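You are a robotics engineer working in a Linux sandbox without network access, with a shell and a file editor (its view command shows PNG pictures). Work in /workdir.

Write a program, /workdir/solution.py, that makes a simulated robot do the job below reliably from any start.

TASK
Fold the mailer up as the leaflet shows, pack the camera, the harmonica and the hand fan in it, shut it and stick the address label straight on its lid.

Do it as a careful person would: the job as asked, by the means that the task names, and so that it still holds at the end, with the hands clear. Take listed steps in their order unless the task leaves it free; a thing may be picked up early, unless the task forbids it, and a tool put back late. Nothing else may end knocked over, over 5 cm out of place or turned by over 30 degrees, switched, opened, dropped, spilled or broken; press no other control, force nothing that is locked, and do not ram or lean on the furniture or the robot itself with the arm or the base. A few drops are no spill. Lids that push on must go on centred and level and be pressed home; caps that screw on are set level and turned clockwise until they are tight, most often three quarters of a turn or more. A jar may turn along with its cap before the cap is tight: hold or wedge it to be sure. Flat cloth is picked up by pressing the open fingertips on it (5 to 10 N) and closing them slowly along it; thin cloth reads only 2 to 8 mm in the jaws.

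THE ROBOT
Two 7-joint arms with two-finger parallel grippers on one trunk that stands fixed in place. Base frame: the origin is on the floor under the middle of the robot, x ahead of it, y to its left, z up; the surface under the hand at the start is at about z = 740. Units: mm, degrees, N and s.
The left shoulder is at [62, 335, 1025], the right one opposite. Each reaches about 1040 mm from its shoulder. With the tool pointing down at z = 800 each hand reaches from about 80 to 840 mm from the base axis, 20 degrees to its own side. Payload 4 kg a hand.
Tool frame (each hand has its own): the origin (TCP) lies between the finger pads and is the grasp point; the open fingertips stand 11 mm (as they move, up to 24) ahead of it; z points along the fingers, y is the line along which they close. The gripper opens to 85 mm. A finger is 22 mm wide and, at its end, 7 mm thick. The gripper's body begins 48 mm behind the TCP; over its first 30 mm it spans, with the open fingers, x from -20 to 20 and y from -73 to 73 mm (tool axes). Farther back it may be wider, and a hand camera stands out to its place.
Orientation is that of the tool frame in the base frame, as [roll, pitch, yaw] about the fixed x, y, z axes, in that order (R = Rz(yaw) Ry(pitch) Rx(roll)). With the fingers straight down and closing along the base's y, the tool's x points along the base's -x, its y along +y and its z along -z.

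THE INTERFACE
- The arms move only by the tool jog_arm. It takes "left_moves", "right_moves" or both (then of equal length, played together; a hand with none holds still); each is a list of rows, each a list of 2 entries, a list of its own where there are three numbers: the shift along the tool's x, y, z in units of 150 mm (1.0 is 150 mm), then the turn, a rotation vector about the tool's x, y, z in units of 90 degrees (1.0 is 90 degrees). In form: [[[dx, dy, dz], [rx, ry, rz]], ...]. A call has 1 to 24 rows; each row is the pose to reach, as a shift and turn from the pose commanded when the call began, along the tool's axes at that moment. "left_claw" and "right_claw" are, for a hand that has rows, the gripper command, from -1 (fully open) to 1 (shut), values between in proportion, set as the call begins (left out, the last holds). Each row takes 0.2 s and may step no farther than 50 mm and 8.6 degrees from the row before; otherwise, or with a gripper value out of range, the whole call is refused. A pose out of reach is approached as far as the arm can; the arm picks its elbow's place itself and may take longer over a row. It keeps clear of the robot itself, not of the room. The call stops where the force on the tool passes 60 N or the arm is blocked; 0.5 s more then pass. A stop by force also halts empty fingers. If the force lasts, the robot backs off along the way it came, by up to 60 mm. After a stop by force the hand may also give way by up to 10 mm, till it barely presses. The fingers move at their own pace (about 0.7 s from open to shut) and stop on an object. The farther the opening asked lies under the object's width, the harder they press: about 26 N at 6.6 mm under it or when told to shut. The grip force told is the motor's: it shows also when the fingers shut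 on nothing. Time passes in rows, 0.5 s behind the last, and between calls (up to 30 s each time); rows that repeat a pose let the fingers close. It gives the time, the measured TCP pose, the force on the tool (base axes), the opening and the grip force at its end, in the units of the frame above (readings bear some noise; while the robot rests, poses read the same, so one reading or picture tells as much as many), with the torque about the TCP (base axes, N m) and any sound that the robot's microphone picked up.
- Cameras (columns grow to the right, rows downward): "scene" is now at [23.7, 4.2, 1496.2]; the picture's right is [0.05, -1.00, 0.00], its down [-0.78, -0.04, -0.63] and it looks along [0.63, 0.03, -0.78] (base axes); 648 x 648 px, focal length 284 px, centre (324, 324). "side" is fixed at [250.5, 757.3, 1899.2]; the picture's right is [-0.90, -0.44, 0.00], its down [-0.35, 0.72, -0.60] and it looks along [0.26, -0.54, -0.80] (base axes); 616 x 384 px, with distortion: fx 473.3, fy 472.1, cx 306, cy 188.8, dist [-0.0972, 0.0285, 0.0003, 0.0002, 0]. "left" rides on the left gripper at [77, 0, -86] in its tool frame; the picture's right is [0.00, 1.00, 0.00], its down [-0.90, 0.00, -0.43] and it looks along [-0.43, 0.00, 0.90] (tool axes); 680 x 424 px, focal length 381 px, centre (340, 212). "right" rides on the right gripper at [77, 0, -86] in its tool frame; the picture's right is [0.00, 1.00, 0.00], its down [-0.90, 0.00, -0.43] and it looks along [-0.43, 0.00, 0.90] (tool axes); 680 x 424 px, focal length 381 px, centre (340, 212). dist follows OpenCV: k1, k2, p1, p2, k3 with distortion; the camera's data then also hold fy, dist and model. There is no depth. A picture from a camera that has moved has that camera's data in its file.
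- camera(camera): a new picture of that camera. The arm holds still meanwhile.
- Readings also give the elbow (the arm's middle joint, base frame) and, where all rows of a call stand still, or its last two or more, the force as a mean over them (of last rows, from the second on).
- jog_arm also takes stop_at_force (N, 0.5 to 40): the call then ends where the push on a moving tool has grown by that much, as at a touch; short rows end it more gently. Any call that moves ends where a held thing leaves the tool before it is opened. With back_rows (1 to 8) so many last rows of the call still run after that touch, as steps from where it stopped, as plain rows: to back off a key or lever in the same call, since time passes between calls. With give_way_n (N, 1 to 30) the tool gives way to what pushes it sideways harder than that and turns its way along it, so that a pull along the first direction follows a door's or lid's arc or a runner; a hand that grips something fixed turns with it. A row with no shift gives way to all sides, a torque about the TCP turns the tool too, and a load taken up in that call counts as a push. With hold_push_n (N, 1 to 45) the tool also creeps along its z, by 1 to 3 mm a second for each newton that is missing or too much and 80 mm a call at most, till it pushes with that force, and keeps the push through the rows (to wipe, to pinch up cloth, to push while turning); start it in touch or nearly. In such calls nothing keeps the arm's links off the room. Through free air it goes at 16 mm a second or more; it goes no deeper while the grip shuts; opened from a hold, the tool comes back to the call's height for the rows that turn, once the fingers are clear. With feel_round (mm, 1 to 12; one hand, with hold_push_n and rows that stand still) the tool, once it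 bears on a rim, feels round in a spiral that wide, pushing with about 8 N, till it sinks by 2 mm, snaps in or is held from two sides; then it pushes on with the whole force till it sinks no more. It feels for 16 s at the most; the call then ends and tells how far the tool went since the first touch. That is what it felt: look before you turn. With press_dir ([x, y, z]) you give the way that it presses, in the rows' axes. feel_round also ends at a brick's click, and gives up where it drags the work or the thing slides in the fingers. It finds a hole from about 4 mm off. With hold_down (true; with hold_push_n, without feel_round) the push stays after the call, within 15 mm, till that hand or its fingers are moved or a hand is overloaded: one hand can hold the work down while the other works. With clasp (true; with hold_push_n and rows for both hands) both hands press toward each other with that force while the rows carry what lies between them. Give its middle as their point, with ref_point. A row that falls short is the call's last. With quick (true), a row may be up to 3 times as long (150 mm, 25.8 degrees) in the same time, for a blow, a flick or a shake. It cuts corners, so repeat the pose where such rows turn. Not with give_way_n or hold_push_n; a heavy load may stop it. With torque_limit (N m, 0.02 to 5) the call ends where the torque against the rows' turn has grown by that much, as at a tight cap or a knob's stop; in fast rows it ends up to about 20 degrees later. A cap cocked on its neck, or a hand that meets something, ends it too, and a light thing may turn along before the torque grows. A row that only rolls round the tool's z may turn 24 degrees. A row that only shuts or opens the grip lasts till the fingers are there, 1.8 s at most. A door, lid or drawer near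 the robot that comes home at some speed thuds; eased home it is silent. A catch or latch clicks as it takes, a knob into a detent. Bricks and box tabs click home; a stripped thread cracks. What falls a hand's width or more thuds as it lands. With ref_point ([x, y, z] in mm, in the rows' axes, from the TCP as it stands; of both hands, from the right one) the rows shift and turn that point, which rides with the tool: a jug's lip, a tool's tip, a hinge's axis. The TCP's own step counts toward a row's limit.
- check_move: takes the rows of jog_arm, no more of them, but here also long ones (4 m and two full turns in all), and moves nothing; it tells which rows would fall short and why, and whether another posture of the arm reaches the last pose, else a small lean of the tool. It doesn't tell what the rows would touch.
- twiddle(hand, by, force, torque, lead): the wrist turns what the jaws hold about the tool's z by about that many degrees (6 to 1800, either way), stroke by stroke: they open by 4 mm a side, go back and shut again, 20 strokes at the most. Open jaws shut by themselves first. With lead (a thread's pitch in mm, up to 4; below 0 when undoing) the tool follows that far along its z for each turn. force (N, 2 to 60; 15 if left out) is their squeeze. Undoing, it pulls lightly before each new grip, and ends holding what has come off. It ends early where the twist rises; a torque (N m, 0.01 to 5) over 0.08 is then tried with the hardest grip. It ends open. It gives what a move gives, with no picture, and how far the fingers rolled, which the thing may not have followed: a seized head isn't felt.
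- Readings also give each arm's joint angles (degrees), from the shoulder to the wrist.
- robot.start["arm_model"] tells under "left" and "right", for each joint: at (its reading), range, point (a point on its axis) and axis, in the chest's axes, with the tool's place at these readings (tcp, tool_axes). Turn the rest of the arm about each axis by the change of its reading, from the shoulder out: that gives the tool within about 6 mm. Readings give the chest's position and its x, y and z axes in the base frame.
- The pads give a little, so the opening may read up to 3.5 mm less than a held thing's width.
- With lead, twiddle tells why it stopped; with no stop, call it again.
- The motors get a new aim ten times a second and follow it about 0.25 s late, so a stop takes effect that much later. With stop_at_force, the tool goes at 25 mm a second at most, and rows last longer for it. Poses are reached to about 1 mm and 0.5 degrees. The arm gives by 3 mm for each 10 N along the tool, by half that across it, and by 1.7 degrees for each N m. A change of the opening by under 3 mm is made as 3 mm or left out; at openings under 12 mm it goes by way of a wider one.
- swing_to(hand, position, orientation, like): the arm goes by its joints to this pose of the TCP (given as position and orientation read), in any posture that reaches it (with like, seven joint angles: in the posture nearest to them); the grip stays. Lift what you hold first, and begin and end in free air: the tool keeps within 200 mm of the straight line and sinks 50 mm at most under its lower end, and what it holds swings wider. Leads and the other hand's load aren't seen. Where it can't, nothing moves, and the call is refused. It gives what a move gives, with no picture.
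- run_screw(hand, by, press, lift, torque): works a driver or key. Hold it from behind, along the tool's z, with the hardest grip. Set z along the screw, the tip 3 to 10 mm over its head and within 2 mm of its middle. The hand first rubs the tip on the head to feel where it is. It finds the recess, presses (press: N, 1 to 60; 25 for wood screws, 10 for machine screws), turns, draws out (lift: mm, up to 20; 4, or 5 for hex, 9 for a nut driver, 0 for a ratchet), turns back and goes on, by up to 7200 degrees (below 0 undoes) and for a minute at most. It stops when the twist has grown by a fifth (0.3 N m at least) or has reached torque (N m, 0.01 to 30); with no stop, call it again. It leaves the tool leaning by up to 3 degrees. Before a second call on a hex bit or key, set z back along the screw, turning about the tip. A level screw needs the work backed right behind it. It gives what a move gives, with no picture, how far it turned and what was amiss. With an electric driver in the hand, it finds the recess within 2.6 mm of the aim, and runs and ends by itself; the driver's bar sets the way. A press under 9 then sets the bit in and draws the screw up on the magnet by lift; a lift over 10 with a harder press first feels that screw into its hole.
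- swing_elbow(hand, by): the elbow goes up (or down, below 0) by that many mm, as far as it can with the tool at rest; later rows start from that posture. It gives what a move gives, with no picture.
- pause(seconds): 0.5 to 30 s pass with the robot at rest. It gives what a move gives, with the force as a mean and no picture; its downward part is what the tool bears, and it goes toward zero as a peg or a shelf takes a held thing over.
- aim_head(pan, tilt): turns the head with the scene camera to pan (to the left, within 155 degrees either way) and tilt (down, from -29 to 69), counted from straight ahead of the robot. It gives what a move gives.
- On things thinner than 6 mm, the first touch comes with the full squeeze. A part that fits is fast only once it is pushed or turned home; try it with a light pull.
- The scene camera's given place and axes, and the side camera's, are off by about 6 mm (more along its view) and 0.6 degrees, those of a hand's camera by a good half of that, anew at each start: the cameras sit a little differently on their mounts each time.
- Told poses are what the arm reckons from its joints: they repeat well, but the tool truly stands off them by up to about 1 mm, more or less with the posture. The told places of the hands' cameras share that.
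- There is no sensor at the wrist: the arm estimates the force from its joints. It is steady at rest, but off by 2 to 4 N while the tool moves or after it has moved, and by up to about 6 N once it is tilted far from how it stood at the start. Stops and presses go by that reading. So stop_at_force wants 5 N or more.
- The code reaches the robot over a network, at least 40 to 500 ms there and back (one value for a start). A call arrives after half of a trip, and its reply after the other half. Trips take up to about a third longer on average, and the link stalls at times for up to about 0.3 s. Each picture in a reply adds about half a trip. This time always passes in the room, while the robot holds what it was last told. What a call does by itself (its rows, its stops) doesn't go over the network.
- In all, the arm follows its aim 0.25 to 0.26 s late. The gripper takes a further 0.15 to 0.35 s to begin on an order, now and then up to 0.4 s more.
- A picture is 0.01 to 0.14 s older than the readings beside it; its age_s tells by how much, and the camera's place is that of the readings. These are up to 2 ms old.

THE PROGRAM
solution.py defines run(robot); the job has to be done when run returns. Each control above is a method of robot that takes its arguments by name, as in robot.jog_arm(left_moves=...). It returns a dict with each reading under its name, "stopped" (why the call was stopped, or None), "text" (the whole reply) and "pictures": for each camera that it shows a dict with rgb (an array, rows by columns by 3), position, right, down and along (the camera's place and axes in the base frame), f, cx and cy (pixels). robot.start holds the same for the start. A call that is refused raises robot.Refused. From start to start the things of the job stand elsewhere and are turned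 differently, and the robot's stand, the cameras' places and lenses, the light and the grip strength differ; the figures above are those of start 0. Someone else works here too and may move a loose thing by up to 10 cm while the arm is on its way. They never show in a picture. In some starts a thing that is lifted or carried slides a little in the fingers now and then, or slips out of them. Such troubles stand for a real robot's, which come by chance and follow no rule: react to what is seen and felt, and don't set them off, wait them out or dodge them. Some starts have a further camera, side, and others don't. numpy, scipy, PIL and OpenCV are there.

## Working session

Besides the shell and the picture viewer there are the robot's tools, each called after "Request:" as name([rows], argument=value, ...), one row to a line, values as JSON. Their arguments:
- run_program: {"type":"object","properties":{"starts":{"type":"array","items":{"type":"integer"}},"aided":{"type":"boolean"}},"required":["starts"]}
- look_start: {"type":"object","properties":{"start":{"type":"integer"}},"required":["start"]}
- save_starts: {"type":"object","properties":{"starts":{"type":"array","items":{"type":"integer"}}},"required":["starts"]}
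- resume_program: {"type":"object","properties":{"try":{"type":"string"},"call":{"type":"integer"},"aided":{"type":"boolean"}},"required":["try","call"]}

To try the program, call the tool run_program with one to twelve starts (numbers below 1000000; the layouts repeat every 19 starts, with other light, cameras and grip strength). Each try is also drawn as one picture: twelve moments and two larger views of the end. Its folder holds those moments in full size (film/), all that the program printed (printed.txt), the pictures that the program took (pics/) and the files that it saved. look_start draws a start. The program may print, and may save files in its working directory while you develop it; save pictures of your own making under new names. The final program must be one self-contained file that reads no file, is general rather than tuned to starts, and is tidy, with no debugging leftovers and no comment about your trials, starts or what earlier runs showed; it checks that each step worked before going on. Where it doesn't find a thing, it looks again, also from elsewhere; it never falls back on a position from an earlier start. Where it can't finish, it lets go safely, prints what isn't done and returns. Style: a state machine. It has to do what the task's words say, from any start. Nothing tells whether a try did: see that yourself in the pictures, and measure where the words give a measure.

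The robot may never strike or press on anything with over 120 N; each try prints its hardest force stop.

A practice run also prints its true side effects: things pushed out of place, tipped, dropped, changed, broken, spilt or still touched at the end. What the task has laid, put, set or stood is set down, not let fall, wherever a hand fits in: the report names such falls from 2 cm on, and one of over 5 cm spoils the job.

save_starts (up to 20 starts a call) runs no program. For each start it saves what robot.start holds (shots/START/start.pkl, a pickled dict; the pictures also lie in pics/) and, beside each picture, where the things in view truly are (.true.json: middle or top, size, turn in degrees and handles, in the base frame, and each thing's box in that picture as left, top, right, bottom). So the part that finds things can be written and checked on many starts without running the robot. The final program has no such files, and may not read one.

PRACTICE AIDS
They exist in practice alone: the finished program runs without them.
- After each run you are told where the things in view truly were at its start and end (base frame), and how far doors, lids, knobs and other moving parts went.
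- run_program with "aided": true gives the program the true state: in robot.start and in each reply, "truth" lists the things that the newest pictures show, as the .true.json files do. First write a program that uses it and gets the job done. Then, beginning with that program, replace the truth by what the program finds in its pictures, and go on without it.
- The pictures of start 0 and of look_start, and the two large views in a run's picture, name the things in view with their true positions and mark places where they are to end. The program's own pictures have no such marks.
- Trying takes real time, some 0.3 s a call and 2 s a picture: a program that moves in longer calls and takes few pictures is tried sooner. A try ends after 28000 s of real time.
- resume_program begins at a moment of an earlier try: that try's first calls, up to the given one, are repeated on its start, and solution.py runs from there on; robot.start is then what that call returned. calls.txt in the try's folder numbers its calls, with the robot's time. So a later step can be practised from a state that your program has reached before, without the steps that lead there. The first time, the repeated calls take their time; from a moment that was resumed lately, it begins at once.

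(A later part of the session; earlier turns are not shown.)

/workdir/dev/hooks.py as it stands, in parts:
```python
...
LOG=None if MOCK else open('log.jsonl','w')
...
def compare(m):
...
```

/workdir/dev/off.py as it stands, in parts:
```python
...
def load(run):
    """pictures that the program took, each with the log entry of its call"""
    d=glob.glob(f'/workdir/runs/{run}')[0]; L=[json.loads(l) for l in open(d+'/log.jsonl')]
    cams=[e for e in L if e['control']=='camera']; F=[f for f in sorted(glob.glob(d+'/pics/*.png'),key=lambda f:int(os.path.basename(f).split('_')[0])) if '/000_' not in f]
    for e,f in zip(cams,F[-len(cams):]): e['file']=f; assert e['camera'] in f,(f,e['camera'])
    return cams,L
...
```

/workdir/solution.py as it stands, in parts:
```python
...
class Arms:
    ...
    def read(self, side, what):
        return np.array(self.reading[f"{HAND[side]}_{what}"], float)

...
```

```bash
cd /workdir && sed -n 340,670p src/e_job.py
```

```text
            return box.pose(spot[0], 0, lean, toward, (0, -35.3, tip_reach(56)))

        def astride(opening, rock):
            toward = 180 + math.degrees(math.atan2(rock, 8))
            return box.pose((-20, 105, 70), 0, math.hypot(8, rock), toward, (0, opening / 2, tip_reach(opening) - 29))

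        start = behind_side(box, min(33, self.mailer["outer", side] - 9))
        arms.travel({side: backed(start, 50)}, 150, {side: 0})
        arms.go(side, start, step=25)
        arms.go(side, *(behind_side(box, angle) for angle in range(40, 91, 5)),
                *(behind_side(box, 90, yaw) for yaw in range(82, -1, -8)))
        arms.grip(side, 56)
        arms.go(side, *(behind(bend) for bend in range(30, 91, 10)), step=8)
        for bend, outer in ((14, 112), (28, 107), (40, 105.5), (52, 105.5)):
            radius = np.interp(bend, [0, 90], [42, 33])
            v, z = 96.3 - radius * cos(bend) - 1.5 * sin(bend), 72.1 - radius * sin(bend) + 1.5 * cos(bend)
            opening = outer - v
            arms.go(side, box.pose((-20, v, z), 0, 8, 180, (0, -opening / 2, tip_reach(opening))), grip=opening, step=4)
            require(arms.force(side)[2] < 22, "an inner wall jams")
        arms.go(side, astride(39, 15), grip=39, step=3, swing=3)
        arms.go(side, astride(29, 15), grip=29, step=2)
        arms.go(side, astride(19, 15), grip=0, step=2)
        arms.go(side, astride(10, 0), step=2, swing=3)
        arms.go(side, astride(18, 19), step=2, swing=3)
        arms.grip(side, 40)
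        arms.back_off(side, 70)

    def seat_walls(self):
        """Squares the box to the robot and presses the tops of both side walls home."""
        arms = self.arms
        self.hold_front(LEFT)
        self.slide(LEFT, closing_spot(self.spot, self.label))
        self.let_go(LEFT)
        self.look()
        for side in HAND:
            above, near, down = (self.box(side).pose((0, 99, z), 0, 0, 90) for z in (120, 76, 61))
            arms.travel({side: above}, 120, {side: 0})
            arms.go(side, near, step=20)
            arms.go(side, down, step=4)
            arms.go(side, above)
            self.park(side)
        self.look({"lid": -15.0})

    # ---- packing

    def pick(self, name):
        """Grips an item with the right hand, following it if it is moved, and gives the pose of that grip."""
        arms, eyes, width = self.arms, self.eyes, ITEMS[name][1]
        item = self.items.get(name)
        for _ in range(5):
            item = item or self.search(lambda view: eyes.find_item(view, name), [RIGHT])
            require(item, f"the {name} was not found")
            arms.travel({RIGHT: raised(gripping(item, width), 80)}, 130, {RIGHT: 85})
            before, item = item, eyes.find_item(eyes.view("right"), name)
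            if item and apart(item, before, 180) < 10:
                break
        else:
            raise Trouble(f"the {name} does not stay where it was seen")
        self.items[name], grasp = item, gripping(item, width)
        arms.go(RIGHT, raised(grasp, 32), grip=min(85, width + 30))
        require(not arms.go(RIGHT, grasp, step=10, stop_at_force=14), f"the fingers came down on the {name}")
        self.holding[RIGHT] = name
        require(abs(arms.grip(RIGHT, 0) - width) < 6, f"the {name} is not in the fingers")
        return grasp

    def set_down(self, name, pose, margin):
        """Lowers an item till it bears, at about that pose, and opens the fingers by a margin."""
        arms = self.arms
        arms.go(RIGHT, raised(pose, 14), step=20, carrying=True)
        arms.go(RIGHT, raised(pose, -6), step=4, carrying=True, stop_at_force=7)
        require(abs(arms.opening(RIGHT) - ITEMS[name][1]) < 6, f"the {name} slipped from the fingers")
        require(arms.pose(RIGHT)[0][2] < pose[0][2] + 8, f"the {name} does not go all the way down")
        arms.grip(RIGHT, arms.opening(RIGHT) + margin)
        del self.holding[RIGHT]

    def pack(self, name):
        """Carries an item in over the right wall, in front of the lid's wing, and sets it down in its place."""
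        arms, box, reach = self.arms, self.box(RIGHT), tip_reach(ITEMS[name][1])
        position, axes = self.pick(name)
        u, v, rest, yaw = PACKING[name]
        lean, clearance = math.degrees(math.atan2(axes[2, 0], -axes[2, 2])), position[2] + reach * axes[2, 2] - TABLE

        def at(u, v, z):
            return box.pose((u, -v, z + clearance), yaw, lean, yaw, (0, 0, reach))

        gate, above = at(u - 45, -250, 105), [at(u - 20, v, 105), at(u, v, 80)]
        arms.lift(RIGHT, 50, carrying=True)
        arms.travel({RIGHT: gate}, 80, carrying=True)
        arms.go(RIGHT, *above, carrying=True)
        self.set_down(name, at(u, v, rest), 9)
        arms.go(RIGHT, *above[::-1], gate)
        self.look()

    # ---- shutting

    def hold_flap(self, side):
        """Pinches the tuck flap, stands the lid upright by it and presses the box on the table."""
        if self.holding.get(side) == "tuck flap":
            return
        arms = self.arms
        if -side in self.holding:
            self.let_go(-side, 60)
            self.park(-side, height=300)
            self.look({"lid": -8.0})
        box, lid, flap = self.box(side), self.mailer["lid"], self.mailer["flap"]
        arms.travel({side: pinch_flap(box, lid, flap, depth=-15)}, 300, {side: 70})
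        arms.go(side, pinch_flap(box, lid, flap), step=15)
        self.pinch(side, "tuck flap")
        arms.go(side, *(pinch_flap(box, lid * share, flap * share) for share in np.linspace(1, 0, 4)))
        for _ in range(4):
            arms.lift(side, -2)
            if arms.force(side)[2] > 8:
                break
        self.mailer.update(lid=0.0, flap=0.0)

    def fold_wing(self, side):
        """Folds that side's wing far over, so that it springs back to square."""
        arms = self.arms
        self.hold_flap(-side)
        box = self.box(side)

        def push(angle, gap=0):
            return box.touch(outside("wing", 208, 137, back=90, wing=angle), 25, 60, np.interp(angle, [40, 165], [85, 125]), gap)

        arms.travel({side: backed(push(0, 16), 45)}, 150, {side: 0})
        arms.go(side, push(0, 16), step=20)
        arms.go(side, *(push(angle) for angle in range(0, 171, 10)))
        arms.wait(2)
        arms.go(side, *(push(angle) for angle in range(160, 60, -10)))
        arms.back_off(side, 80)
        self.look({("wing", side): 95.0})
        require(self.mailer["wing", side] > 84, "a wing does not stay in")

    def fold_flap(self):
        side = next(iter(self.holding), RIGHT)
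        self.hold_flap(side)
        box = self.box(side)
        self.arms.go(side, *(pinch_flap(box, -flap / 5, flap) for flap in [*range(0, 101, 10), *range(90, 45, -10)]))
        self.let_go(side, 40)
        self.park(side, height=300)
        self.look({"flap": 45.0, "lid": -10.0})
        require(self.mailer["flap"] > 25, "the tuck flap does not stay folded")

    def shut_lid(self):
        """The open left hand spans flap and lid and leads them in, against a right finger behind the back wall."""
        arms, box, opening = self.arms, self.box(), 68
        near_tip = (0, opening / 2, tip_reach(opening))
        lid, flap = self.mailer["lid"], self.mailer["flap"]

        def stop(gap):
            return self.box(RIGHT).touch(outside("back", 112, 0, back=90), 90, 60, 62, gap)

        def span(lid, flap, radius=47, gap=0):
            spot, normal = outside("flap", 257.3 + radius, 0, back=90, lid=lid, flap=flap)
            spot = spot + gap * normal
            on_lid, lid_normal = outside("lid", 200, 0, back=90, lid=lid)
            clear = (lean for lean in range(40) if (spot + opening * np.array([cos(lean), 0, sin(lean)]) - on_lid) @ lid_normal > 0)
            return box.pose(spot, 90, next(clear, 0) if lid > 35 else 0, 180, near_tip)

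        def on_top(z, u=-75):
            return box.pose((u, 0, z), 90, 0, 180, near_tip)

        arms.travel({RIGHT: backed(stop(25), 170)}, 120, {RIGHT: 0})
        arms.go(RIGHT, stop(25))
        arms.travel({LEFT: span(lid, flap, 40, 25)}, 290, {LEFT: opening})
        arms.go(LEFT, span(lid, flap, 40), step=10)
        arms.go(LEFT, *(span(*key) for key in np.linspace((lid, flap, 40), (25, 62, 45), 9)))
        arms.go(RIGHT, stop(6), stop(-1), step=6)
        arms.go(LEFT, *(span(*key) for key in np.linspace((25, 62), (45, 95), 9)))
        arms.go(LEFT, *(span(*key) for key in np.linspace((45, 95), (52, 115), 6)))
        arms.go(LEFT, span(56, 114), span(60, 112), span(64, 110))
        arms.go(LEFT, span(68, 107, 39), span(72, 104, 31), span(76, 101, 23))
        arms.go(LEFT, on_top(88, -70), on_top(80), on_top(70), step=3)
        arms.move({LEFT: [on_top(90)], RIGHT: [stop(25)]}, step=4)
        arms.move({LEFT: [on_top(180)], RIGHT: [backed(stop(25), 150)]})
        self.look({"lid": 90.0, "flap": 90.0})
        require(self.mailer["lid"] > 85 and self.mailer["flap"] > 78, "the lid does not stay shut")

    # ---- labelling

    def peel_label(self):
        """Pinches the label's free edge, folds it upright and peels the label off its feeder from there."""
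        arms, eyes = self.arms, self.eyes
        for _ in range(4):
            point = Frame.of(self.label).place((-60, 0, FEEDER_TOP + 110))
            arms.travel({LEFT: over(LEFT, point, 0, 85)}, 200, {LEFT: 85})
            seen = eyes.find_label(eyes.view("left")) or self.search(eyes.find_label, [LEFT])
            require(seen, "the label was not found")
            moved, self.label = apart(seen, self.label), seen
            if moved < 15:
                break
        feeder = Frame.of(self.label)
        slant = peeling_slant(feeder)

        def at(middle, tab):
            point = (15 - 30 * cos(middle) - 22 * cos(tab), 24, FEEDER_TOP + 30 * sin(middle) + 22 * sin(tab))
            return pinch_tab(feeder, point, tab, slant)

        arms.travel({LEFT: backed(at(0, 2), 55)}, 170, {LEFT: 22})
        require(not arms.go(LEFT, at(0, 2), step=12, stop_at_force=8), "the fingers met the feeder")
        arms.grip(LEFT, 0)
        self.holding[LEFT] = "label"
        arms.go(LEFT, *(at(0, tab) for tab in range(10, 91, 10)))
        arms.go(LEFT, *(at(middle, 90) for middle in (5, 10, 20, 35, 50, 65, 80, 90)), step=3)
        arms.go(LEFT, raised(at(90, 90), 70), step=3)
        arms.go(LEFT, pinch_tab(self.box(), (10, 24, 200), 90, slant), step=25)
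        hold = {"along": 37.0, "across": 24.0, "slant": slant}
        self.park(RIGHT)
        self.hold, found = eyes.fit([eyes.view("right"), eyes.view("scene")], "label", held_label_shape(arms.pose(LEFT)),
                                    hold, {"along": 5, "across": 5, "slant": 6})
        require(found > 0.3, "the label is not in the fingers")

    def stick_label(self):
        """Lays the label on the lid from its far edge on, and presses it down all over."""
        arms, box, hold = self.arms, self.box(), self.hold
        length = hold["along"] + LABEL[0] / 2

        def at(u, z):
            return pinch_tab(box, (u, hold["across"], LID_TOP + z), 55, hold["slant"])

        def laying(angle):
            return at(42 - 30 * cos(angle) - (length - 30) * cos(60), 30 * sin(angle) + (length - 30) * sin(60))

        def dab(z):
            return self.box(RIGHT).pose((31, 5, LID_TOP + z), 0, 25, 80)

        touch = 42 - length * cos(64), length * sin(64)
        arms.go(LEFT, at(touch[0], touch[1] + 25), step=15)
        arms.wait(1)
        arms.go(LEFT, at(*touch), laying(45), laying(30), laying(15), laying(3), step=3)
        arms.travel({RIGHT: dab(38)}, 150, {RIGHT: 0})
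        arms.go(RIGHT, dab(10), dab(1), step=5)
        arms.grip(LEFT, 20)
        del self.holding[LEFT]
        arms.back_off(LEFT, 60, step=6)
        self.park(LEFT, height=200)
        arms.go(RIGHT, dab(30), step=10)
        for u in (31, 10, -10, -31):
            spots = [self.box(RIGHT).pose((u, v, LID_TOP + z)) for v in (-40, -14, 14, 40) for z in (12, 3, -4, -4, 12)]
            arms.go(RIGHT, *spots)
        arms.lift(RIGHT, 60)
        self.look({"lid": 90.0})
        views = [self.eyes.view(camera) for camera in CAMERAS]
        place = {name: self.mailer[name] for name in ("x", "y", "yaw")}
        self.label, found = self.eyes.fit(views, "label", block_shape(*LABEL, LID_TOP, LID_TOP), place, {"x": 15, "y": 15, "yaw": 8})
        require(found > 0.3, "the label is not flat on the lid")
        require(abs(self.label["yaw"] - place["yaw"]) < 6, "the label is not straight")

    # ---- trouble

    def recover(self):
        """Lets go of everything, draws the hands clear and looks at the mailer anew."""
        arms = self.arms
        for side in HAND:
            arms.aim[side] = arms.pose(side)
            if self.holding.pop(side, "base") != "base":
                arms.grip(side, min(85, arms.opening(side) + 30))
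            arms.back_off(side, 70, step=20)
        if self.mailer:
            self.park(*HAND, height=300)
            self.look({name: self.mailer[name] for name in FOLDS})


def gripping(item, width):
    """The right hand's pose with its fingertips at both sides of an item, just off the table."""
    yaw = wrap(item["yaw"] + 55, 180) - 55
    pose = over(RIGHT, np.array([item["x"], item["y"], TABLE + 50]), yaw, width)
    return raised(pose, 3 - 50 + np.abs(pose[1][2, :2]) @ [11, width / 2 + 7])


def peeling_slant(feeder):
    """The slant of the fingers on the label that leaves the left wrist the most room."""
    def cramped(slant):
        wrists = [wrist_of(pinch_tab(feeder, (-37, 24, FEEDER_TOP), slope, slant)) for slope in (0, 90)]
        spans = [np.linalg.norm(wrist - shoulder_of(LEFT)) for wrist in wrists]
        return max(0, max(spans) - 700) + max(0, 300 - min(spans)) + 0.1 * abs(slant - 100)
    return min(range(92, 150, 4), key=cramped)


# Each state's action, what it is applied to, and the state that follows once its check is passed.
STATES = {
    "find the things": (Job.survey, (), "make room"),
    "make room": (Job.make_room, (), "raise the front wall"),
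    "raise the front wall": (Job.raise_front, (), "raise the back wall"),
    "raise the back wall": (Job.raise_back, (), "set the front wall upright"),
    "set the front wall upright": (Job.set_front, (), "fold the right ears in"),
    "fold the right ears in": (Job.fold_ears, (RIGHT,), "fold the left ears in"),
    "fold the left ears in": (Job.fold_ears, (LEFT,), "raise the left wall"),
    "raise the left wall": (Job.raise_side, (LEFT,), "raise the right wall"),
    "raise the right wall": (Job.raise_side, (RIGHT,), "lock the left wall"),
    "lock the left wall": (Job.lock_side, (LEFT,), "lock the right wall"),
    "lock the right wall": (Job.lock_side, (RIGHT,), "press the walls home"),
    "press the walls home": (Job.seat_walls, (), "pack the camera"),
    "pack the camera": (Job.pack, ("camera",), "pack the harmonica"),
    "pack the harmonica": (Job.pack, ("harmonica",), "pack the hand fan"),
    "pack the hand fan": (Job.pack, ("hand fan",), "fold the right wing"),
    "fold the right wing": (Job.fold_wing, (RIGHT,), "fold the left wing"),
    "fold the left wing": (Job.fold_wing, (LEFT,), "fold the tuck flap"),
    "fold the tuck flap": (Job.fold_flap, (), "shut the lid"),
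    "shut the lid": (Job.shut_lid, (), "peel the label"),
    "peel the label": (Job.peel_label, (), "stick the label on"),
    "stick the label on": (Job.stick_label, (), None),
}
TRIES = 3


def run(robot):
    job, state, failures = Job(robot), next(iter(STATES)), Counter()
    while state:
        action, arguments, following = STATES[state]
        try:
            action(job, *arguments)
            state = following
        except Trouble as trouble:
            failures[state] += 1
            try:
                job.recover()
            except Trouble:
                failures[state] += 1
            if failures[state] >= TRIES:
                undone = list(STATES)[list(STATES).index(state):]
                print(f"Stopped because {trouble}. Not done: {', '.join(undone)}.")
                return
```

```bash
cd /workdir && cat dev/dry.py dev/t_plan.py dev/layouts.py dev/off.py dev/last.sh dev/mont.py; cat dev/mock.py
```

```text
"""python3 dev/dry.py layout [x,y] : dry run of the whole job with stub eyes"""
import sys,os
sys.path.insert(0,'/workdir/dev')
import mock; from mock import Mock,cloud
from layouts import things,EDGE
MOCK=1
for f in ('a_base','b_arms','c_eyes','d_poses','e_job'): exec(open(f'/workdir/src/{f}.py').read())
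src=open('/workdir/dev/clear.py').read(); exec(src[src.index('def grid'):src.index('GR=')]); exec(src[src.index('def sdf'):src.index('def clearance')])
GR={k:grid(cv2.convexHull(np.array([(u,s*v) for u,v in o for s in ((1,) if k in PAIRED else (1,-1))],'f4'))[:,0],6) for k,o in OUTLINES.items() if k!='top'}
def panels(m):
    return {(k,s):Frame.of(m,s).place(folded(k,g,{n:m[(n,s) if n in PAIRED else n] for n in CREASES})) for k,g in GR.items() for s in (HAND if k in PAIRED else [1])}
def dry(layout,spot=None,only=None,check=True,start=None,yaw=0,quiet=False):
    T=things(layout); m=Mock(layout,quiet=True); m.start['text']=''; job=Job(m); out={}; low=[]
    P=lambda n,o=0:{'x':T[n]['centre'][0],'y':T[n]['centre'][1],'yaw':T[n]['yaw']+o}
    blank={**dict.fromkeys(FOLDS,0.0),**P('mailer',90)}; label=P('address label',90)
    e=job.eyes; e.view=lambda c:None; e.find_blank=lambda v:dict(blank); e.calibrate=lambda v,b:(b,1); e.find_label=lambda v:label
    e.follow=lambda v,b,w:(b,1); e.find_item=lambda v,n:P(n); e.fit=lambda v,k,s,t,sp:(t,1); e.bare_table=lambda *a:map_points(0)[...,0]>EDGE[layout]
    globals()['choose_spot']=lambda *a:{'x':spot[0],'y':spot[1],'yaw':yaw}
    if start: blank.update(start)
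    job.arms.opening=lambda s:(ITEMS[state[9:]][1] if state.startswith('pack') else ITEMS[job.holding[s]][1] if state=='make room' else 3) if m.W[HAND[s]]<1 else m.W[HAND[s]]
    def flag(k,v,worse=min):
        d=out.setdefault(state,{}); d[k]=worse(v,d.get(k,v))
    travel=job.arms.travel
    def checked(goals,height,grips=None,**k):
        if job.mailer and check:
            Q=panels(job.mailer)
            for s,g in goals.items():
                way=job.arms.steps(s,job.arms.route(s,g,height),12,4); W=(grips or {}).get(s,m.W[HAND[s]])
                for i,(p,R) in enumerate(way):
                    if min(np.linalg.norm(p-way[0][0]),np.linalg.norm(p-g[0]))<15: continue
                    for key,q in Q.items():
                        d=sdf((q-p)@R,W).min()
                        if d<8: flag(f'{HAND[s]} near {key}',round(d))
        travel(goals,height,grips,**k)
    job.arms.travel=checked
    F=Frame.of(label)
    def feeder(C):
        if job.mailer and job.mailer['x']==spot[0] and job.mailer['y']==spot[1]: low.append(np.c_[Frame.of(job.mailer).local(C[C[:,2]<TABLE+79]),np.full((C[:,2]<TABLE+79).sum(),list(STATES).index(state))])
        if state=='peel the label': return 99
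        d=np.abs(F.local(C)-[38,0,0])-[59,60,75]; return (np.linalg.norm(np.maximum(d,0),axis=1)+np.minimum(d.max(1),0)).min()
    m.obst=[('feeder',feeder)]
    for state,(action,args,_) in STATES.items():
        n=len(m.log)
        try: action(job,*args)
        except Trouble as t: flag('TROUBLE '+str(t),0)
        for b in m.log[n:]:
            for k,v in b.items(): flag(k,v,max if 'far' in k or 'ik' in k else min)
        if state==only: break
    return out,np.vstack(low) if low else None,m.t
def show(out,skip=('wrist straight',)):
    for s,d in out.items():
        d={k:v for k,v in d.items() if not any(x in k for x in skip)}
        if d: print('  ',s,':',', '.join(f'{k} {v}' for k,v in d.items()))
if __name__=='__main__':
    out,low,t=dry(int(sys.argv[1]),(sp:=tuple(map(float,sys.argv[2].split(',')))),yaw=sp[2]); show(out,()); print('t',t)
    for i in np.unique(low[:,3]):
        L=low[(low[:,3]==i)&(low[:,1]>130)]
        if len(L): print(list(STATES)[int(i)],cv2.approxPolyDP(cv2.convexHull(L[:,:2].astype('f4')),8,True)[:,0].round().astype(int).tolist())
exec(open('/workdir/dev/dry.py').read().split("if __name__")[0])
import time,json
from PIL import Image
FOOT=[850,800,770,800,800,785,935,777,730,777,800,833,840,950,907,893,890,835,840]
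ims=[]; S={}
for s in range(19):
    T=things(s); P=lambda n,o=0:{'x':T[n]['centre'][0],'y':T[n]['centre'][1],'yaw':T[n]['yaw']+o}
    blank={**dict.fromkeys(FOLDS,0.0),**P('mailer',90)}; label=P('address label',90)
    X=map_points(0); bare=(X[...,0]>EDGE[s])&(X[...,0]<FOOT[s])
    parts=[block_shape(*ITEMS[n][:2],0,0)(P(n))[0] for n in ITEMS]+[Frame.of(label).place(cuboid(118,120,0,0)+[38,0,0])]
    parts=[np.vstack([p,p+(p-[20,0,740])*h/750*[1,1,0]]) for p,h in zip(parts,(20,20,20,80))]
    bare&=cover(MAP_SIZE,[map_cells(p) for p in parts[3:]])==0; items={n:P(n) for n in ITEMS}
    t=time.time(); spot=choose_spot(bare,blank,label,items); S[s]=spot
    print(s,list(spot.values()),'feeder %.0f'%room_by_feeder(label,Frame.of(spot).place(along_outline(LOW_HAND))),[(n,free_place(bare,blank,spot,items,n).tolist()) for n in in_the_way(items,blank,spot)],end=' | ')
    im=np.dstack([bare*120]*3).astype('u1')
    im[...,0]+=(cover(MAP_SIZE,[map_cells(p) for p in mailer_shape({**blank,**spot})])*130).astype('u1')
    im[...,2]+=(cover(MAP_SIZE,[map_cells(p) for p in mailer_shape(blank)])*90).astype('u1')
    im[...,1]+=(cover(MAP_SIZE,[map_cells(Frame.of(spot).place(along_outline(LOW_HAND)))])*90).astype('u1')
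    im=np.ascontiguousarray(im[::-1,::-1][40:230,50:345]); cv2.putText(im,str(s),(5,20),0,.7,(255,255,0),2); ims.append(im)
ims.append(ims[0]*0); Image.fromarray(np.vstack([np.hstack(ims[i:i+4]) for i in range(0,20,4)])).save('/workdir/v/a.png'); json.dump(S,open('/workdir/v/spots.json','w')); print(time.time()-t)
import json,glob,pickle,numpy as np
EDGE=[313,270,266,256,262,264,373,220,210,283,317,350,311,412,368,349,348,308,316]
def things(s):
    T={}
    for f in sorted(glob.glob(f'/workdir/shots/{s}/pics/*.true.json')):
        d=json.load(open(f))
        for t in (d if isinstance(d,list) else d.get('things',d)): T[t['name']]=t
    return T
if __name__=='__main__':
    for s in range(19):
        T=things(s); st=pickle.load(open(f'/workdir/shots/{s}/start.pkl','rb')); p=st['pictures']['scene']
        f=lambda n,o=0:'%4d %4d %4d'%(*T[n]['centre'][:2],T[n]['yaw']+o) if n in T else '     ?        '
        print('%2d'%s,'M',f('mailer',90),int(T['mailer']['centre'][2]) if 'mailer' in T else '','|F',f('label feeder',90),'|C',f('camera'),'|H',f('harmonica'),'|Fa',f('hand fan'),'|E',EDGE[s],'f%d'%p['f'],p['rgb'].shape[:2],'f%d'%st['pictures']['left']['f'],'side' in st['pictures'],'dist' in p, [n for n in T if not n.startswith('mailer') and n not in ('camera','harmonica','hand fan','label feeder','address label')])
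import sys,pickle,time,glob,json,os
from PIL import Image
MOCK=1
for f in ('a_base','b_arms','c_eyes'): exec(open(f'/workdir/src/{f}.py').read())
exec(open('/workdir/dev/hooks.py').read())
def pic(f):
    d=json.load(open(f[:-4]+'.json')); d['rgb']=np.array(Image.open(f).convert('RGB')); return d
def load(run):
    """pictures that the program took, each with the log entry of its call"""
    d=glob.glob(f'/workdir/runs/{run}')[0]; L=[json.loads(l) for l in open(d+'/log.jsonl')]
    cams=[e for e in L if e['control']=='camera']; F=[f for f in sorted(glob.glob(d+'/pics/*.png'),key=lambda f:int(os.path.basename(f).split('_')[0])) if '/000_' not in f]
    for e,f in zip(cams,F[-len(cams):]): e['file']=f; assert e['camera'] in f,(f,e['camera'])
    return cams,L
def view(e): v=View(e['camera'],pic(e['file'])); v.rgb=pic(e['file'])['rgb']; return v
def draw(eyes,v,parts,k=1,kind='card'):
    im=cv2.resize(v.rgb,None,fx=k,fy=k,interpolation=cv2.INTER_CUBIC)
    P=[v.project(p,eyes.mounts) for p in parts]; w,n=v.rim_points(P)
    if len(w):
        p=w@np.vstack(P); g=v.rim_gaps(kind,p,n,5)
        for q,gg in zip(p,g): cv2.circle(im,tuple(np.rint((q+.5)*k-.5).astype(int).tolist()),1,(255,0,0) if not np.isfinite(gg) else (255,255,0) if abs(gg)>1.5 else (0,0,255),-1)
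    return im
def sheet(ims,cols=2,out='/workdir/v/a.png'):
    h=max(i.shape[0] for i in ims); w=max(i.shape[1] for i in ims); W=np.zeros((h*((len(ims)+cols-1)//cols),w*cols,3),np.uint8)
    for j,i in enumerate(ims): W[j//cols*h:j//cols*h+i.shape[0],j%cols*w:j%cols*w+i.shape[1]]=i
    Image.fromarray(W).save(out)
CENT={'mailer':(0,0),'mailer back wall':(98.6,0),'mailer front wall':(-98.1,0),'mailer lid':(195.4,0),'mailer tuck flap':(288.6,0)}
for sd,sg in (('left',1),('right',-1)):
    for n,(u,v) in {'back ear':(97.2,128.9),'front ear':(-97.2,128.9),'inner wall':(0,213.2),'lid wing':(196,118.4),'outer wall':(0,137.9),'wall top':(0,175.9)}.items(): CENT[f'mailer {sd} {n}']=(u,sg*v)
def true_flat(T):
    flat=[t for n,t in T.items() if n in CENT and t['centre'][2]<742.5]
    A=np.array([CENT[t['name']] for t in flat],float); c=np.array([t['centre'][:2] for t in flat],float)
    za=(A-A.mean(0))@[1,1j]; zc=(c-c.mean(0))@[1,1j]; w=(zc*za.conj()).sum(); w/=abs(w)
    o=c.mean(0)@[1,1j]-w*(A.mean(0)@[1,1j])
    return o.real,o.imag,np.degrees(np.angle(w))
def calibrated(cams):
    V=[view(e) for e in cams[:5]]; e=Eyes(None); m=e.find_blank(V[0]); m,q=e.calibrate(V,m); return e,m,q,V
d=$(ls -d /workdir/runs/* | tail -1); echo $d; python3 - "$d" "${1:-0}" <<'P'
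import sys
t=open(sys.argv[1]+'/printed.txt').read(); t=t[:max(0,len(t)-1900)]
print('\n'.join(l[:220] for l in t.split('\n')[int(sys.argv[2]):]))
P
import sys
from PIL import Image, ImageDraw
def mont(files,out,cols=2,scale=1.0,flip=False):
    ims=[Image.open(f).convert('RGB') for f in files]
    if flip: ims=[m.rotate(180) for m in ims]
    w=int(max(m.width for m in ims)*scale); h=int(max(m.height for m in ims)*scale)
    W=Image.new('RGB',(w*cols,h*((len(ims)+cols-1)//cols)))
    for i,(m,f) in enumerate(zip(ims,files)):
        m=m.resize((int(m.width*scale),int(m.height*scale)),Image.LANCZOS); ImageDraw.Draw(m).text((3,3),f.split('/')[-1],fill=(255,255,0))
        W.paste(m,((i%cols)*w,(i//cols)*h))
    W.save(out)
if __name__=='__main__':
    mont(sys.argv[5:],sys.argv[1],int(sys.argv[2]),float(sys.argv[3]),sys.argv[4]=='1')
"""Dry run: echoes poses, reports reach / clearance problems."""
import sys,pickle,numpy as np,math
sys.path.insert(0,'/workdir/dev')
from kin import Arm
from scipy.spatial.transform import Rotation as Rot
from scipy.spatial import cKDTree
def reach(w): return math.sqrt(57.5**2-(w/2-5.7)**2)-33
def cloud(W):
    t=reach(W); P=[]
    for z,hw,hx in [(t,W/2+7.3,11),(t-9,W/2+7.3,11),(t-18,W/2+7.3,11),(t-34,W/2+20,13),(t-50,W/2+32-W/12,14),(-48,50+W*.27,20),(-64,62+W*.13,20),(-78,58+W*.17,20)]:
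        P+=[(x,y,z) for x in (-hx,hx) for y in ([-hw,hw,-W/2,W/2] if z>-20 else np.linspace(-hw,hw,7))]
    for z in range(-50,-320,-20):
        r=37 if z>-140 else 46
        P+=[(r*math.cos(a),r*math.sin(a),z) for a in np.arange(0,6.28,.52)]
    P+=[(x,y,z) for x in (55,78,100) for y in (-21,21) for z in (-115,-80)]
    P+=[(85,y,z) for y in (-45,0,45) for z in (-150,-175,-200)]
    return np.array(P)
class Mock:
    class Refused(Exception): pass
    def __init__(s,start=18,quiet=False):
        s.start=pickle.load(open(f'/workdir/shots/{start}/start.pkl','rb')); s.t=0; s.arm={h:Arm(h) for h in ('left','right')}
        s.p={h:np.array(s.start[h+'_position']) for h in s.arm}; s.R={h:Rot.from_euler('xyz',s.start[h+'_orientation'],degrees=True).as_matrix() for h in s.arm}
        s.q={h:np.radians(s.start[h+'_joint angles']) for h in s.arm}; s.W={h:85 for h in s.arm}; s.log=[]; s.quiet=quiet; s.obst=[]
    def reply(s):
        r={'t':s.t,'stopped':None,'text':'','pictures':{c:None for c in ('scene','left','right','side')},'truth':[]}
        for h in s.arm:
            r.update({h+'_position':s.p[h],h+'_orientation':Rot.from_matrix(s.R[h]).as_euler('xyz',degrees=True),h+'_contact_force':[0,0,0],h+'_moment':[0,0,0],h+'_grip_width':s.W[h],h+'_gripper_force':0,h+'_joint angles':np.degrees(s.q[h])})
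        return r
    def camera(s,camera): return s.reply()
    def pause(s,seconds): s.t+=seconds; return s.reply()
    def aim_head(s,**k): return s.reply()
    def swing_to(s,hand,position,orientation,like=None):
        s.p[hand]=np.array(position); s.R[hand]=Rot.from_euler('xyz',orientation,degrees=True).as_matrix()
        s.q[hand]=s.arm[hand].ik(s.p[hand],s.R[hand],np.radians(like))[0]; return s.reply()
    def jog_arm(s,**k):
        base={h:(s.p[h].copy(),s.R[h].copy()) for h in s.arm}; bad={}
        def flag(key,val,worse=max): bad[key]=round(worse(val,bad.get(key,val)))
        for h in s.arm:
            if h+'_claw' in k: s.W[h]=(1-k[h+'_claw'])*42.5
        n=len(k.get('left_moves') or k['right_moves']); assert n<=24
        for i in range(n):
            for h in s.arm:
                if h+'_moves' not in k: continue
                d,r=k[h+'_moves'][i]; p=base[h][0]+base[h][1]@np.array(d)*150; R=base[h][1]@Rot.from_rotvec(np.array(r)*90,degrees=True).as_matrix()
                assert np.linalg.norm(p-s.p[h])<50.01 and Rot.from_matrix(R.T@s.R[h]).magnitude()<np.radians(8.61)
                s.p[h],s.R[h]=p,R
                w=p-309.5*R[:,2]; sp=np.linalg.norm(w-[62,335 if h=='left' else -335,1025])
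                if sp<262: flag(h+' near',sp,min)
                if sp>712: flag(h+' far',sp)
                if w[0]<175 and abs(w[1])<400 and w[2]<1150: flag(h+' chest x',w[0],min)
                s.q[h],e=s.arm[h].ik(p,R,s.q[h],25)
                if e>3: flag(h+' ik '+str(np.where(np.minimum(s.q[h]-s.arm[h].lo,s.arm[h].hi-s.q[h])<.01)[0]+1),e)
                if abs(s.q[h][5])<np.radians(8): flag(h+' wrist straight',abs(np.degrees(s.q[h][5])),min)
            C={h:s.p[h]+cloud(s.W[h])@s.R[h].T for h in s.arm}
            d=cKDTree(C['left']).query(C['right'])[0].min()
            if d<22: flag('hands',d,min)
            for h in s.arm:
                if h+'_moves' not in k: continue
                z=C[h][24:,2].min()-740
                if z<8: flag(h+' body low',z,min)
                for name,f in s.obst:
                    c=f(C[h])
                    if c<8: flag(h+' '+name,c,min)
        s.t+=n*.2+.5
        if bad:
            s.log.append(bad)
            if not s.quiet: print('   !!',bad)
        return s.reply()
if __name__=='__main__':
    ns={'MOCK':1}; src=open('/workdir/solution.py').read()
    src+='''
def tr(a,tag='',joints=False): print(tag,end='; ')
_tb=[None]
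def true_box(a): return BOX
def locate(a): return BOX
'''
    exec(src,ns); ns['BOX']=ns['Frame'](*map(float,sys.argv[1].split(',')))
    m=Mock(); a=ns['Arms'](m); ns['home'](a); m.start=m.reply(); ns['run'](m); print('t',m.t)
```

```bash
cd /workdir && python3 - <<'E'
import re
s=open('src/d_poses.py').read()
s=re.sub(r"LOW_HAND = .*","LOW_HAND = [(-122, 135), (-49, 272), (-13, 300), (0, 307), (132, 298), (147, 205), (119, 130)]",s)
open('src/d_poses.py','w').write(s)
E
cat > dev/hooks2.py <<'E'


# ---- development hooks on the job
import base64,zlib,traceback,time
RESUME=globals().get('RESUME'); STOP=globals().get('STOP')
_look=Job.look
def _seen(self,expected=None,hands=None):
    before=dict(self.mailer); _look(self,expected,hands)
    if LOG: LOG.write(json.dumps({'n':CALLS[0],'control':'look','before':[[k,v] for k,v in before.items()],'expected':[[k,v] for k,v in (expected or {}).items()],'after':[[k,v] for k,v in self.mailer.items()]})+'\n')
    print('  #%d'%CALLS[0],compare(self.mailer))
Job.look=_seen
def _snapshot(job):
    return dict(job={k:v for k,v in vars(job).items() if k not in('arms','eyes')},mounts=job.eyes.mounts,aim=job.arms.aim,calls=CALLS[0])
def _wrapped(state,action):
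    def f(job,*a):
        print('%s #%d t%.0f'%(state,CALLS[0],job.arms.reading['t']))
        pickle.dump({**_snapshot(job),'state':state},open('ck_%04d.pkl'%CALLS[0],'wb'))
        if state==STOP: raise SystemExit
        try: return action(job,*a)
        except Trouble as t: print('  TROUBLE #%d'%CALLS[0],t); FAILS.append('%s: %s'%(state,str(t)[:70])); raise
    return f
FAILS=[]
for _k,_v in list(STATES.items()): STATES[_k]=(_wrapped(_k,_v[0]),*_v[1:])
_init=Job.__init__
def _resumed(self,robot):
    _init(self,robot)
    if RESUME:
        d=pickle.loads(zlib.decompress(base64.b64decode(RESUME)))
        vars(self).update(d['job']); self.eyes.mounts=d['mounts']; self.arms.aim=d['aim']; CALLS[0]=d['calls']
        for k in list(STATES):
            if k==d['state']: break
            STATES[k]=STATES.pop(k)
Job.__init__=_resumed
_run=run
def run(robot):
    import builtins,io
    out=open('out.txt','w'); p=builtins.print; last=[]
    def quiet(*a,**k): p(*a,**k,file=out); out.flush(); last.append(' '.join(map(str,a)))
    globals()['print']=quiet
    try: _run(robot)
    except SystemExit: pass
    except Exception: quiet(traceback.format_exc()[-700:])
    p('\n'.join(last[-2:])[-800:]); p('FAILS',FAILS)
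E
cat > dev/b.py <<'E'
"""python3 dev/b.py [run state-prefix [nth]] [stop=state]  : dev build"""
import sys,glob,pickle,base64,zlib,os
a=[x for x in sys.argv[1:] if '=' not in x]; o=dict(x.split('=') for x in sys.argv[1:] if '=' in x)
src='\n'.join(open(f).read().rstrip('\n')+'\n\n' for f in sorted(glob.glob('/workdir/src/*.py'))).rstrip('\n')+'\n'
if a==['final']: open('/workdir/solution.py','w').write(src); sys.exit()
extra=''
if a:
    d=glob.glob(f'/workdir/runs/{a[0]}*')[0]
    C=[c for c in (pickle.load(open(f,'rb')) for f in sorted(glob.glob(d+'/ck_*.pkl'))) if c['state'].startswith(a[1])]
    c=C[int(a[2]) if len(a)>2 else 0]; print('resume',os.path.basename(d),'call',c['calls'],c['state'])
    extra+='RESUME=%r\n'%base64.b64encode(zlib.compress(pickle.dumps(c)))
if 'stop' in o: extra+='STOP=%r\n'%o['stop']
open('/workdir/solution.py','w').write(src+open('/workdir/dev/hooks.py').read()+'\n'+extra+open('/workdir/dev/hooks2.py').read())
E
python3 dev/b.py && python3 dev/t_plan.py; ls runs | tail -3; head -5 runs/060_start4/calls.txt | cut -c1-200
```

```text
0 [438.0, -20.0, 0.0] feeder 14 [] | 1 [396.0, -30.0, 0.0] feeder 15 [] | 2 [402.0, -10.0, 0.0] feeder 16 [] | 3 [390.0, -50.0, 5.0] feeder 14 [('camera', [344.0, -380.0])] | 4 [420.0, -120.0, -10.0] feeder -13 [('harmonica', [532.0, -456.0]), ('hand fan', [664.0, -464.0])] | 5 [450.0, 10.0, 0.0] feeder 61 [] | 6 [456.0, -40.0, 0.0] feeder 30 [('camera', [456.0, -400.0])] | 7 [444.0, 0.0, 0.0] feeder 56 [] | 8 [396.0, -40.0, 0.0] feeder 17 [] | 9 [444.0, -20.0, 0.0] feeder 18 [('camera', [472.0, -348.0])] | 10 [456.0, 0.0, 0.0] feeder 47 [] | 11 [456.0, 60.0, 0.0] feeder 16 [] | 12 [456.0, -100.0, 0.0] feeder 19 [] | 13 [492.0, 0.0, 0.0] feeder 43 [] | 14 [462.0, -20.0, 0.0] feeder 14 [] | 15 [450.0, -70.0, 0.0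] feeder 16 [] | 16 [456.0, 0.0, 0.0] feeder 59 [] | 17 [456.0, 0.0, 0.0] feeder 52 [('camera', [600.0, -236.0])] | 18 [456.0, 0.0, 0.0] feeder 30 [] | 1.2516601085662842
060_start13
060_start4
060_start9
1 15.4 s swing_to
2 19.9 s jog_arm
3 19.9 s camera
4 24.1 s jog_arm
5 24.1 s camera
```

Request:
run_program(starts=[18], aided=true)

```text
start 18: the program ran to its end; ended at 506 s after 262 calls; force stops 0; side effects: none; picture: runs/061_start18/film.png
truly, at the start (base frame, mm): mailer middle [478.0, 45.0, 741.0], turned -92.0 degrees; camera middle [452.0, -350.0, 750.0], turned 123.0 degrees; mailer inside top [482.0, 45.0, 743.0], turned -92.0 degrees; harmonica middle [566.0, -276.0, 749.0], turned -61.0 degrees; hand fan middle [787.0, -295.0, 748.0], turned 117.0 degrees; address label middle [469.0, 398.0, 815.0], turned -85.0 degrees; mailer left wall top middle [485.0, 220.0, 741.0], turned to 0.0 degrees (shut 90.0, open 0.0); mailer left outer wall middle [484.0, 183.0, 741.0], turned to 0.0 degrees (shut 90.0, open 0.0); mailer left inner wall middle [487.0, 258.0, 741.0], turned to 0.0 degrees (shut 90.0, open 0.0); mailer right inner wall middle [470.0, -168.0, 741.0], turned to 0.0 degrees (shut 90.0, open 0.0); mailer left back ear middle [580.0, 170.0, 741.0], turned to 0.0 degrees (shut 90.0, open 0.0); mailer right wall top middle [471.0, -131.0, 741.0], turned to 0.0 degrees (shut 90.0, open 0.0); mailer left front ear middle [386.0, 177.0, 741.0], turned to -0.0 degrees (shut 90.0, open 0.0); label feeder middle [507.0, 401.0, 777.0], turned -85.0 degrees; mailer right outer wall middle [473.0, -93.0, 741.0], turned to 0.0 degrees (shut 90.0, open 0.0); mailer back wall middle [577.0, 41.0, 741.0], turned to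 -0.0 degrees (shut 90.0, open 0.0)
truly, at the end (base frame, mm): mailer middle [410.0, -5.0, 741.0], turned -90.0 degrees; camera middle [452.0, -350.0, 750.0], turned 123.0 degrees; mailer inside top [414.0, -5.0, 743.0], turned -90.0 degrees; harmonica middle [573.0, -276.0, 749.0], turned -68.0 degrees; hand fan middle [787.0, -295.0, 748.0], turned 117.0 degrees; address label middle [469.0, 398.0, 815.0], turned -85.0 degrees; mailer right lid wing middle [511.0, -123.0, 868.0], turned to 5.1 degrees (shut 90.0, open 0.0); mailer left lid wing middle [514.0, 113.0, 868.0], turned to 0.8 degrees (shut 90.0, open 0.0); mailer left inner wall middle [410.0, 116.0, 813.0], turned to 64.1 degrees (shut 90.0, open 0.0); mailer left wall top middle [411.0, 147.0, 795.0], turned to 44.0 degrees (shut 90.0, open 0.0); mailer tuck flap middle [542.0, -5.0, 956.0], turned to -0.5 degrees (shut 90.0, open 0.0); mailer right inner wall middle [409.0, -215.0, 768.0], turned to 1.0 degrees (shut 90.0, open 0.0); mailer right wall top middle [409.0, -179.0, 759.0], turned to 1.0 degrees (shut 90.0, open 0.0); mailer right back ear middle [458.0, -116.0, 781.0], turned to 68.2 degrees (shut 90.0, open 0.0); mailer left back ear middle [458.0, 104.0, 781.0], turned to 70.6 degrees (shut 90.0, open 0.0); mailer left outer wall middle [410.0, 123.0, 766.0], turned to 45.8 degrees (shut 90.0, open 0.0)
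truly, parts that move: mailer left wall top turns from 90 (shut) to 0 (open) degrees: 0 at the start, -1.2 to 80.2 on the way, 44 at the end; mailer left outer wall turns from 90 (shut) to 0 (open) degrees: 0 at the start, 0 to 90.4 on the way, 45.8 at the end; mailer left inner wall turns from 90 (shut) to 0 (open) degrees: 0 at the start, 0 to 120 on the way, 64.1 at the end; mailer right inner wall turns from 90 (shut) to 0 (open) degrees: 0 at the start, 0 to 5.4 on the way, 1 at the end; mailer left back ear turns from 90 (shut) to 0 (open) degrees: 0 at the start, -2.8 to 90 on the way, 70.6 at the end; mailer right wall top turns from 90 (shut) to 0 (open) degrees: 0 at the start, 0 to 6.2 on the way, 1 at the end; mailer left front ear turns from 90 (shut) to 0 (open) degrees: -0 at the start, -78.4 to 168.5 on the way, 89.6 at the end; mailer right outer wall turns from 90 (shut) to 0 (open) degrees: 0 at the start, 0 to 86.6 on the way, 3.5 at the end
  #262 [411 -2 -0.2] err 1 3 -0 back=73 RfE=87(95) LbE=68 RbE=65(68) Rwing=5 Louter=46 Router=14 Ltop=51(44) Rtop=8(1) Linner=78(64) Rinner=-7(1)
Stopped because an inner wall jams. Not done: lock the left wall, lock the right wall, press the walls home, pack the camera, pack the harmonica, pack the hand fan, fold the right wing, fold the left wing, fold the tuck flap, shut the lid, peel the label, stick the label on.
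FAILS ['lock the left wall: an inner wall is not locked', 'lock the left wall: an inner wall jams', 'lock the left wall: an inner wall jams']
```

```bash
cd /workdir && cat runs/061_start18/out.txt; ls runs/061_start18 runs/061_start18/film | head -60
```

```text
find the things #0 t0
make room #15 t28
raise the front wall #15 t28
  #37 [457 1 0.2] err 0 3 0 front=85(90)
raise the back wall #38 t78
  #48 [458 4 1.2] err -1 4 0 front=68(62) back=19(14) lid=-0(5) Rwing=-0(20)
  #55 [459 7 4.6] err -1 3 -0 front=68 back=44(39) Rwing=-0(8)
  #64 [460 8 4.8] err 1 2 -0 front=61 back=72 Rwing=4(8)
set the front wall upright #64 t131
  #68 [458 8 4.7] err -1 2 -0 front=62 back=72 Rwing=4
  #81 [457 10 4.8] err 0 3 -0 back=71 LfE=-0(-42) RfE=-1(-42) Rwing=7
fold the right ears in #81 t173
  #97 [458 9 4.8] err 1 2 -0 back=65 LfE=-1(-42) RfE=90(95) RbE=68 Rwing=7
fold the left ears in #97 t209
  #103 [458 9 4.8] err 1 2 -0 back=64 LfE=-0(-42) RfE=90(95) RbE=68 Rwing=7
  #119 [459 10 4.9] err 1 3 -0 back=62 LfE=90(95) RfE=90(95) LbE=70 RbE=68 Rwing=7
raise the left wall #119 t251
  #130 [459 10 4.7] err 1 3 -0 back=62 LfE=90(95) RfE=90(95) LbE=70 RbE=68 Rwing=7 Louter=43
raise the right wall #130 t273
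  #136 [459 10 4.7] err 1 3 -0 back=62 LfE=90(95) RfE=90(95) LbE=70 RbE=68 Rwing=7 Louter=43
  #151 [460 10 5.0] err -0 2 0 back=63 LfE=90(94) RfE=90(95) LbE=70 RbE=68 Rwing=8 Louter=44 Router=44
lock the left wall #151 t310
  #167 [457 9 4.6] err 1 2 1 lid=-6 RfE=90(95) LbE=70 RbE=68(86) Rwing=7(3) Louter=36 Router=40(35) Rtop=-2(1) Rinner=-2(1)
  #186 [453 10 5.1] err 1 2 0 lid=-6 RfE=90(95) LbE=70 RbE=68(87) Rwing=6(2) Louter=51 Router=39(35) Ltop=43 Rtop=-2(1) Rinner=-2(1)
  TROUBLE #186 an inner wall is not locked
  #194 [442 7 3.3] err 1 3 0 back=73 RfE=88(95) LbE=69(73) RbE=67(70) Rwing=5 Louter=50 Router=36 Ltop=53(44) Rtop=5(1) Linner=84(66) Rinner=-5(1)
lock the left wall #194 t382
  #212 [437 6 3.4] err 1 3 -1 lid=-4 RfE=88(95) LbE=69 RbE=67(76) Louter=46 Router=35(15) Ltop=53 Rtop=4(1) Linner=84 Rinner=-6(1)
  TROUBLE #219 an inner wall jams
  #228 [427 2 1.5] err 1 2 1 back=73 RfE=87(95) LbE=68 RbE=67(70) Rwing=4 Louter=46 Router=26 Ltop=53(44) Linner=85(65) Rinner=-7(1)
lock the left wall #228 t444
  #246 [423 1 1.5] err 1 3 -0 lid=-6 RfE=87(95) LbE=68 RbE=67 Louter=45 Router=26(4) Ltop=52 Linner=85 Rinner=-7(1)
  TROUBLE #253 an inner wall jams
  #262 [411 -2 -0.2] err 1 3 -0 back=73 RfE=87(95) LbE=68 RbE=65(68) Rwing=5 Louter=46 Router=14 Ltop=51(44) Rtop=8(1) Linner=78(64) Rinner=-7(1)
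Stopped because an inner wall jams. Not done: lock the left wall, lock the right wall, press the walls home, pack the camera, pack the harmonica, pack the hand fan, fold the right wing, fold the left wing, fold the tuck flap, shut the lid, peel the label, stick the label on.
runs/061_start18:
calls.txt
ck_0000.pkl
ck_0015.pkl
ck_0038.pkl
ck_0064.pkl
ck_0081.pkl
ck_0097.pkl
ck_0119.pkl
ck_0130.pkl
ck_0151.pkl
ck_0194.pkl
ck_0228.pkl
film
film.png
log.jsonl
out.txt
pics
printed.txt
solution.py

runs/061_start18/film:
00_0s.png
01_38s.png
02_74s.png
03_98s.png
04_131s.png
05_173s.png
06_229s.png
07_297s.png
08_382s.png
09_437s.png
10_476s.png
11_506s.png
```

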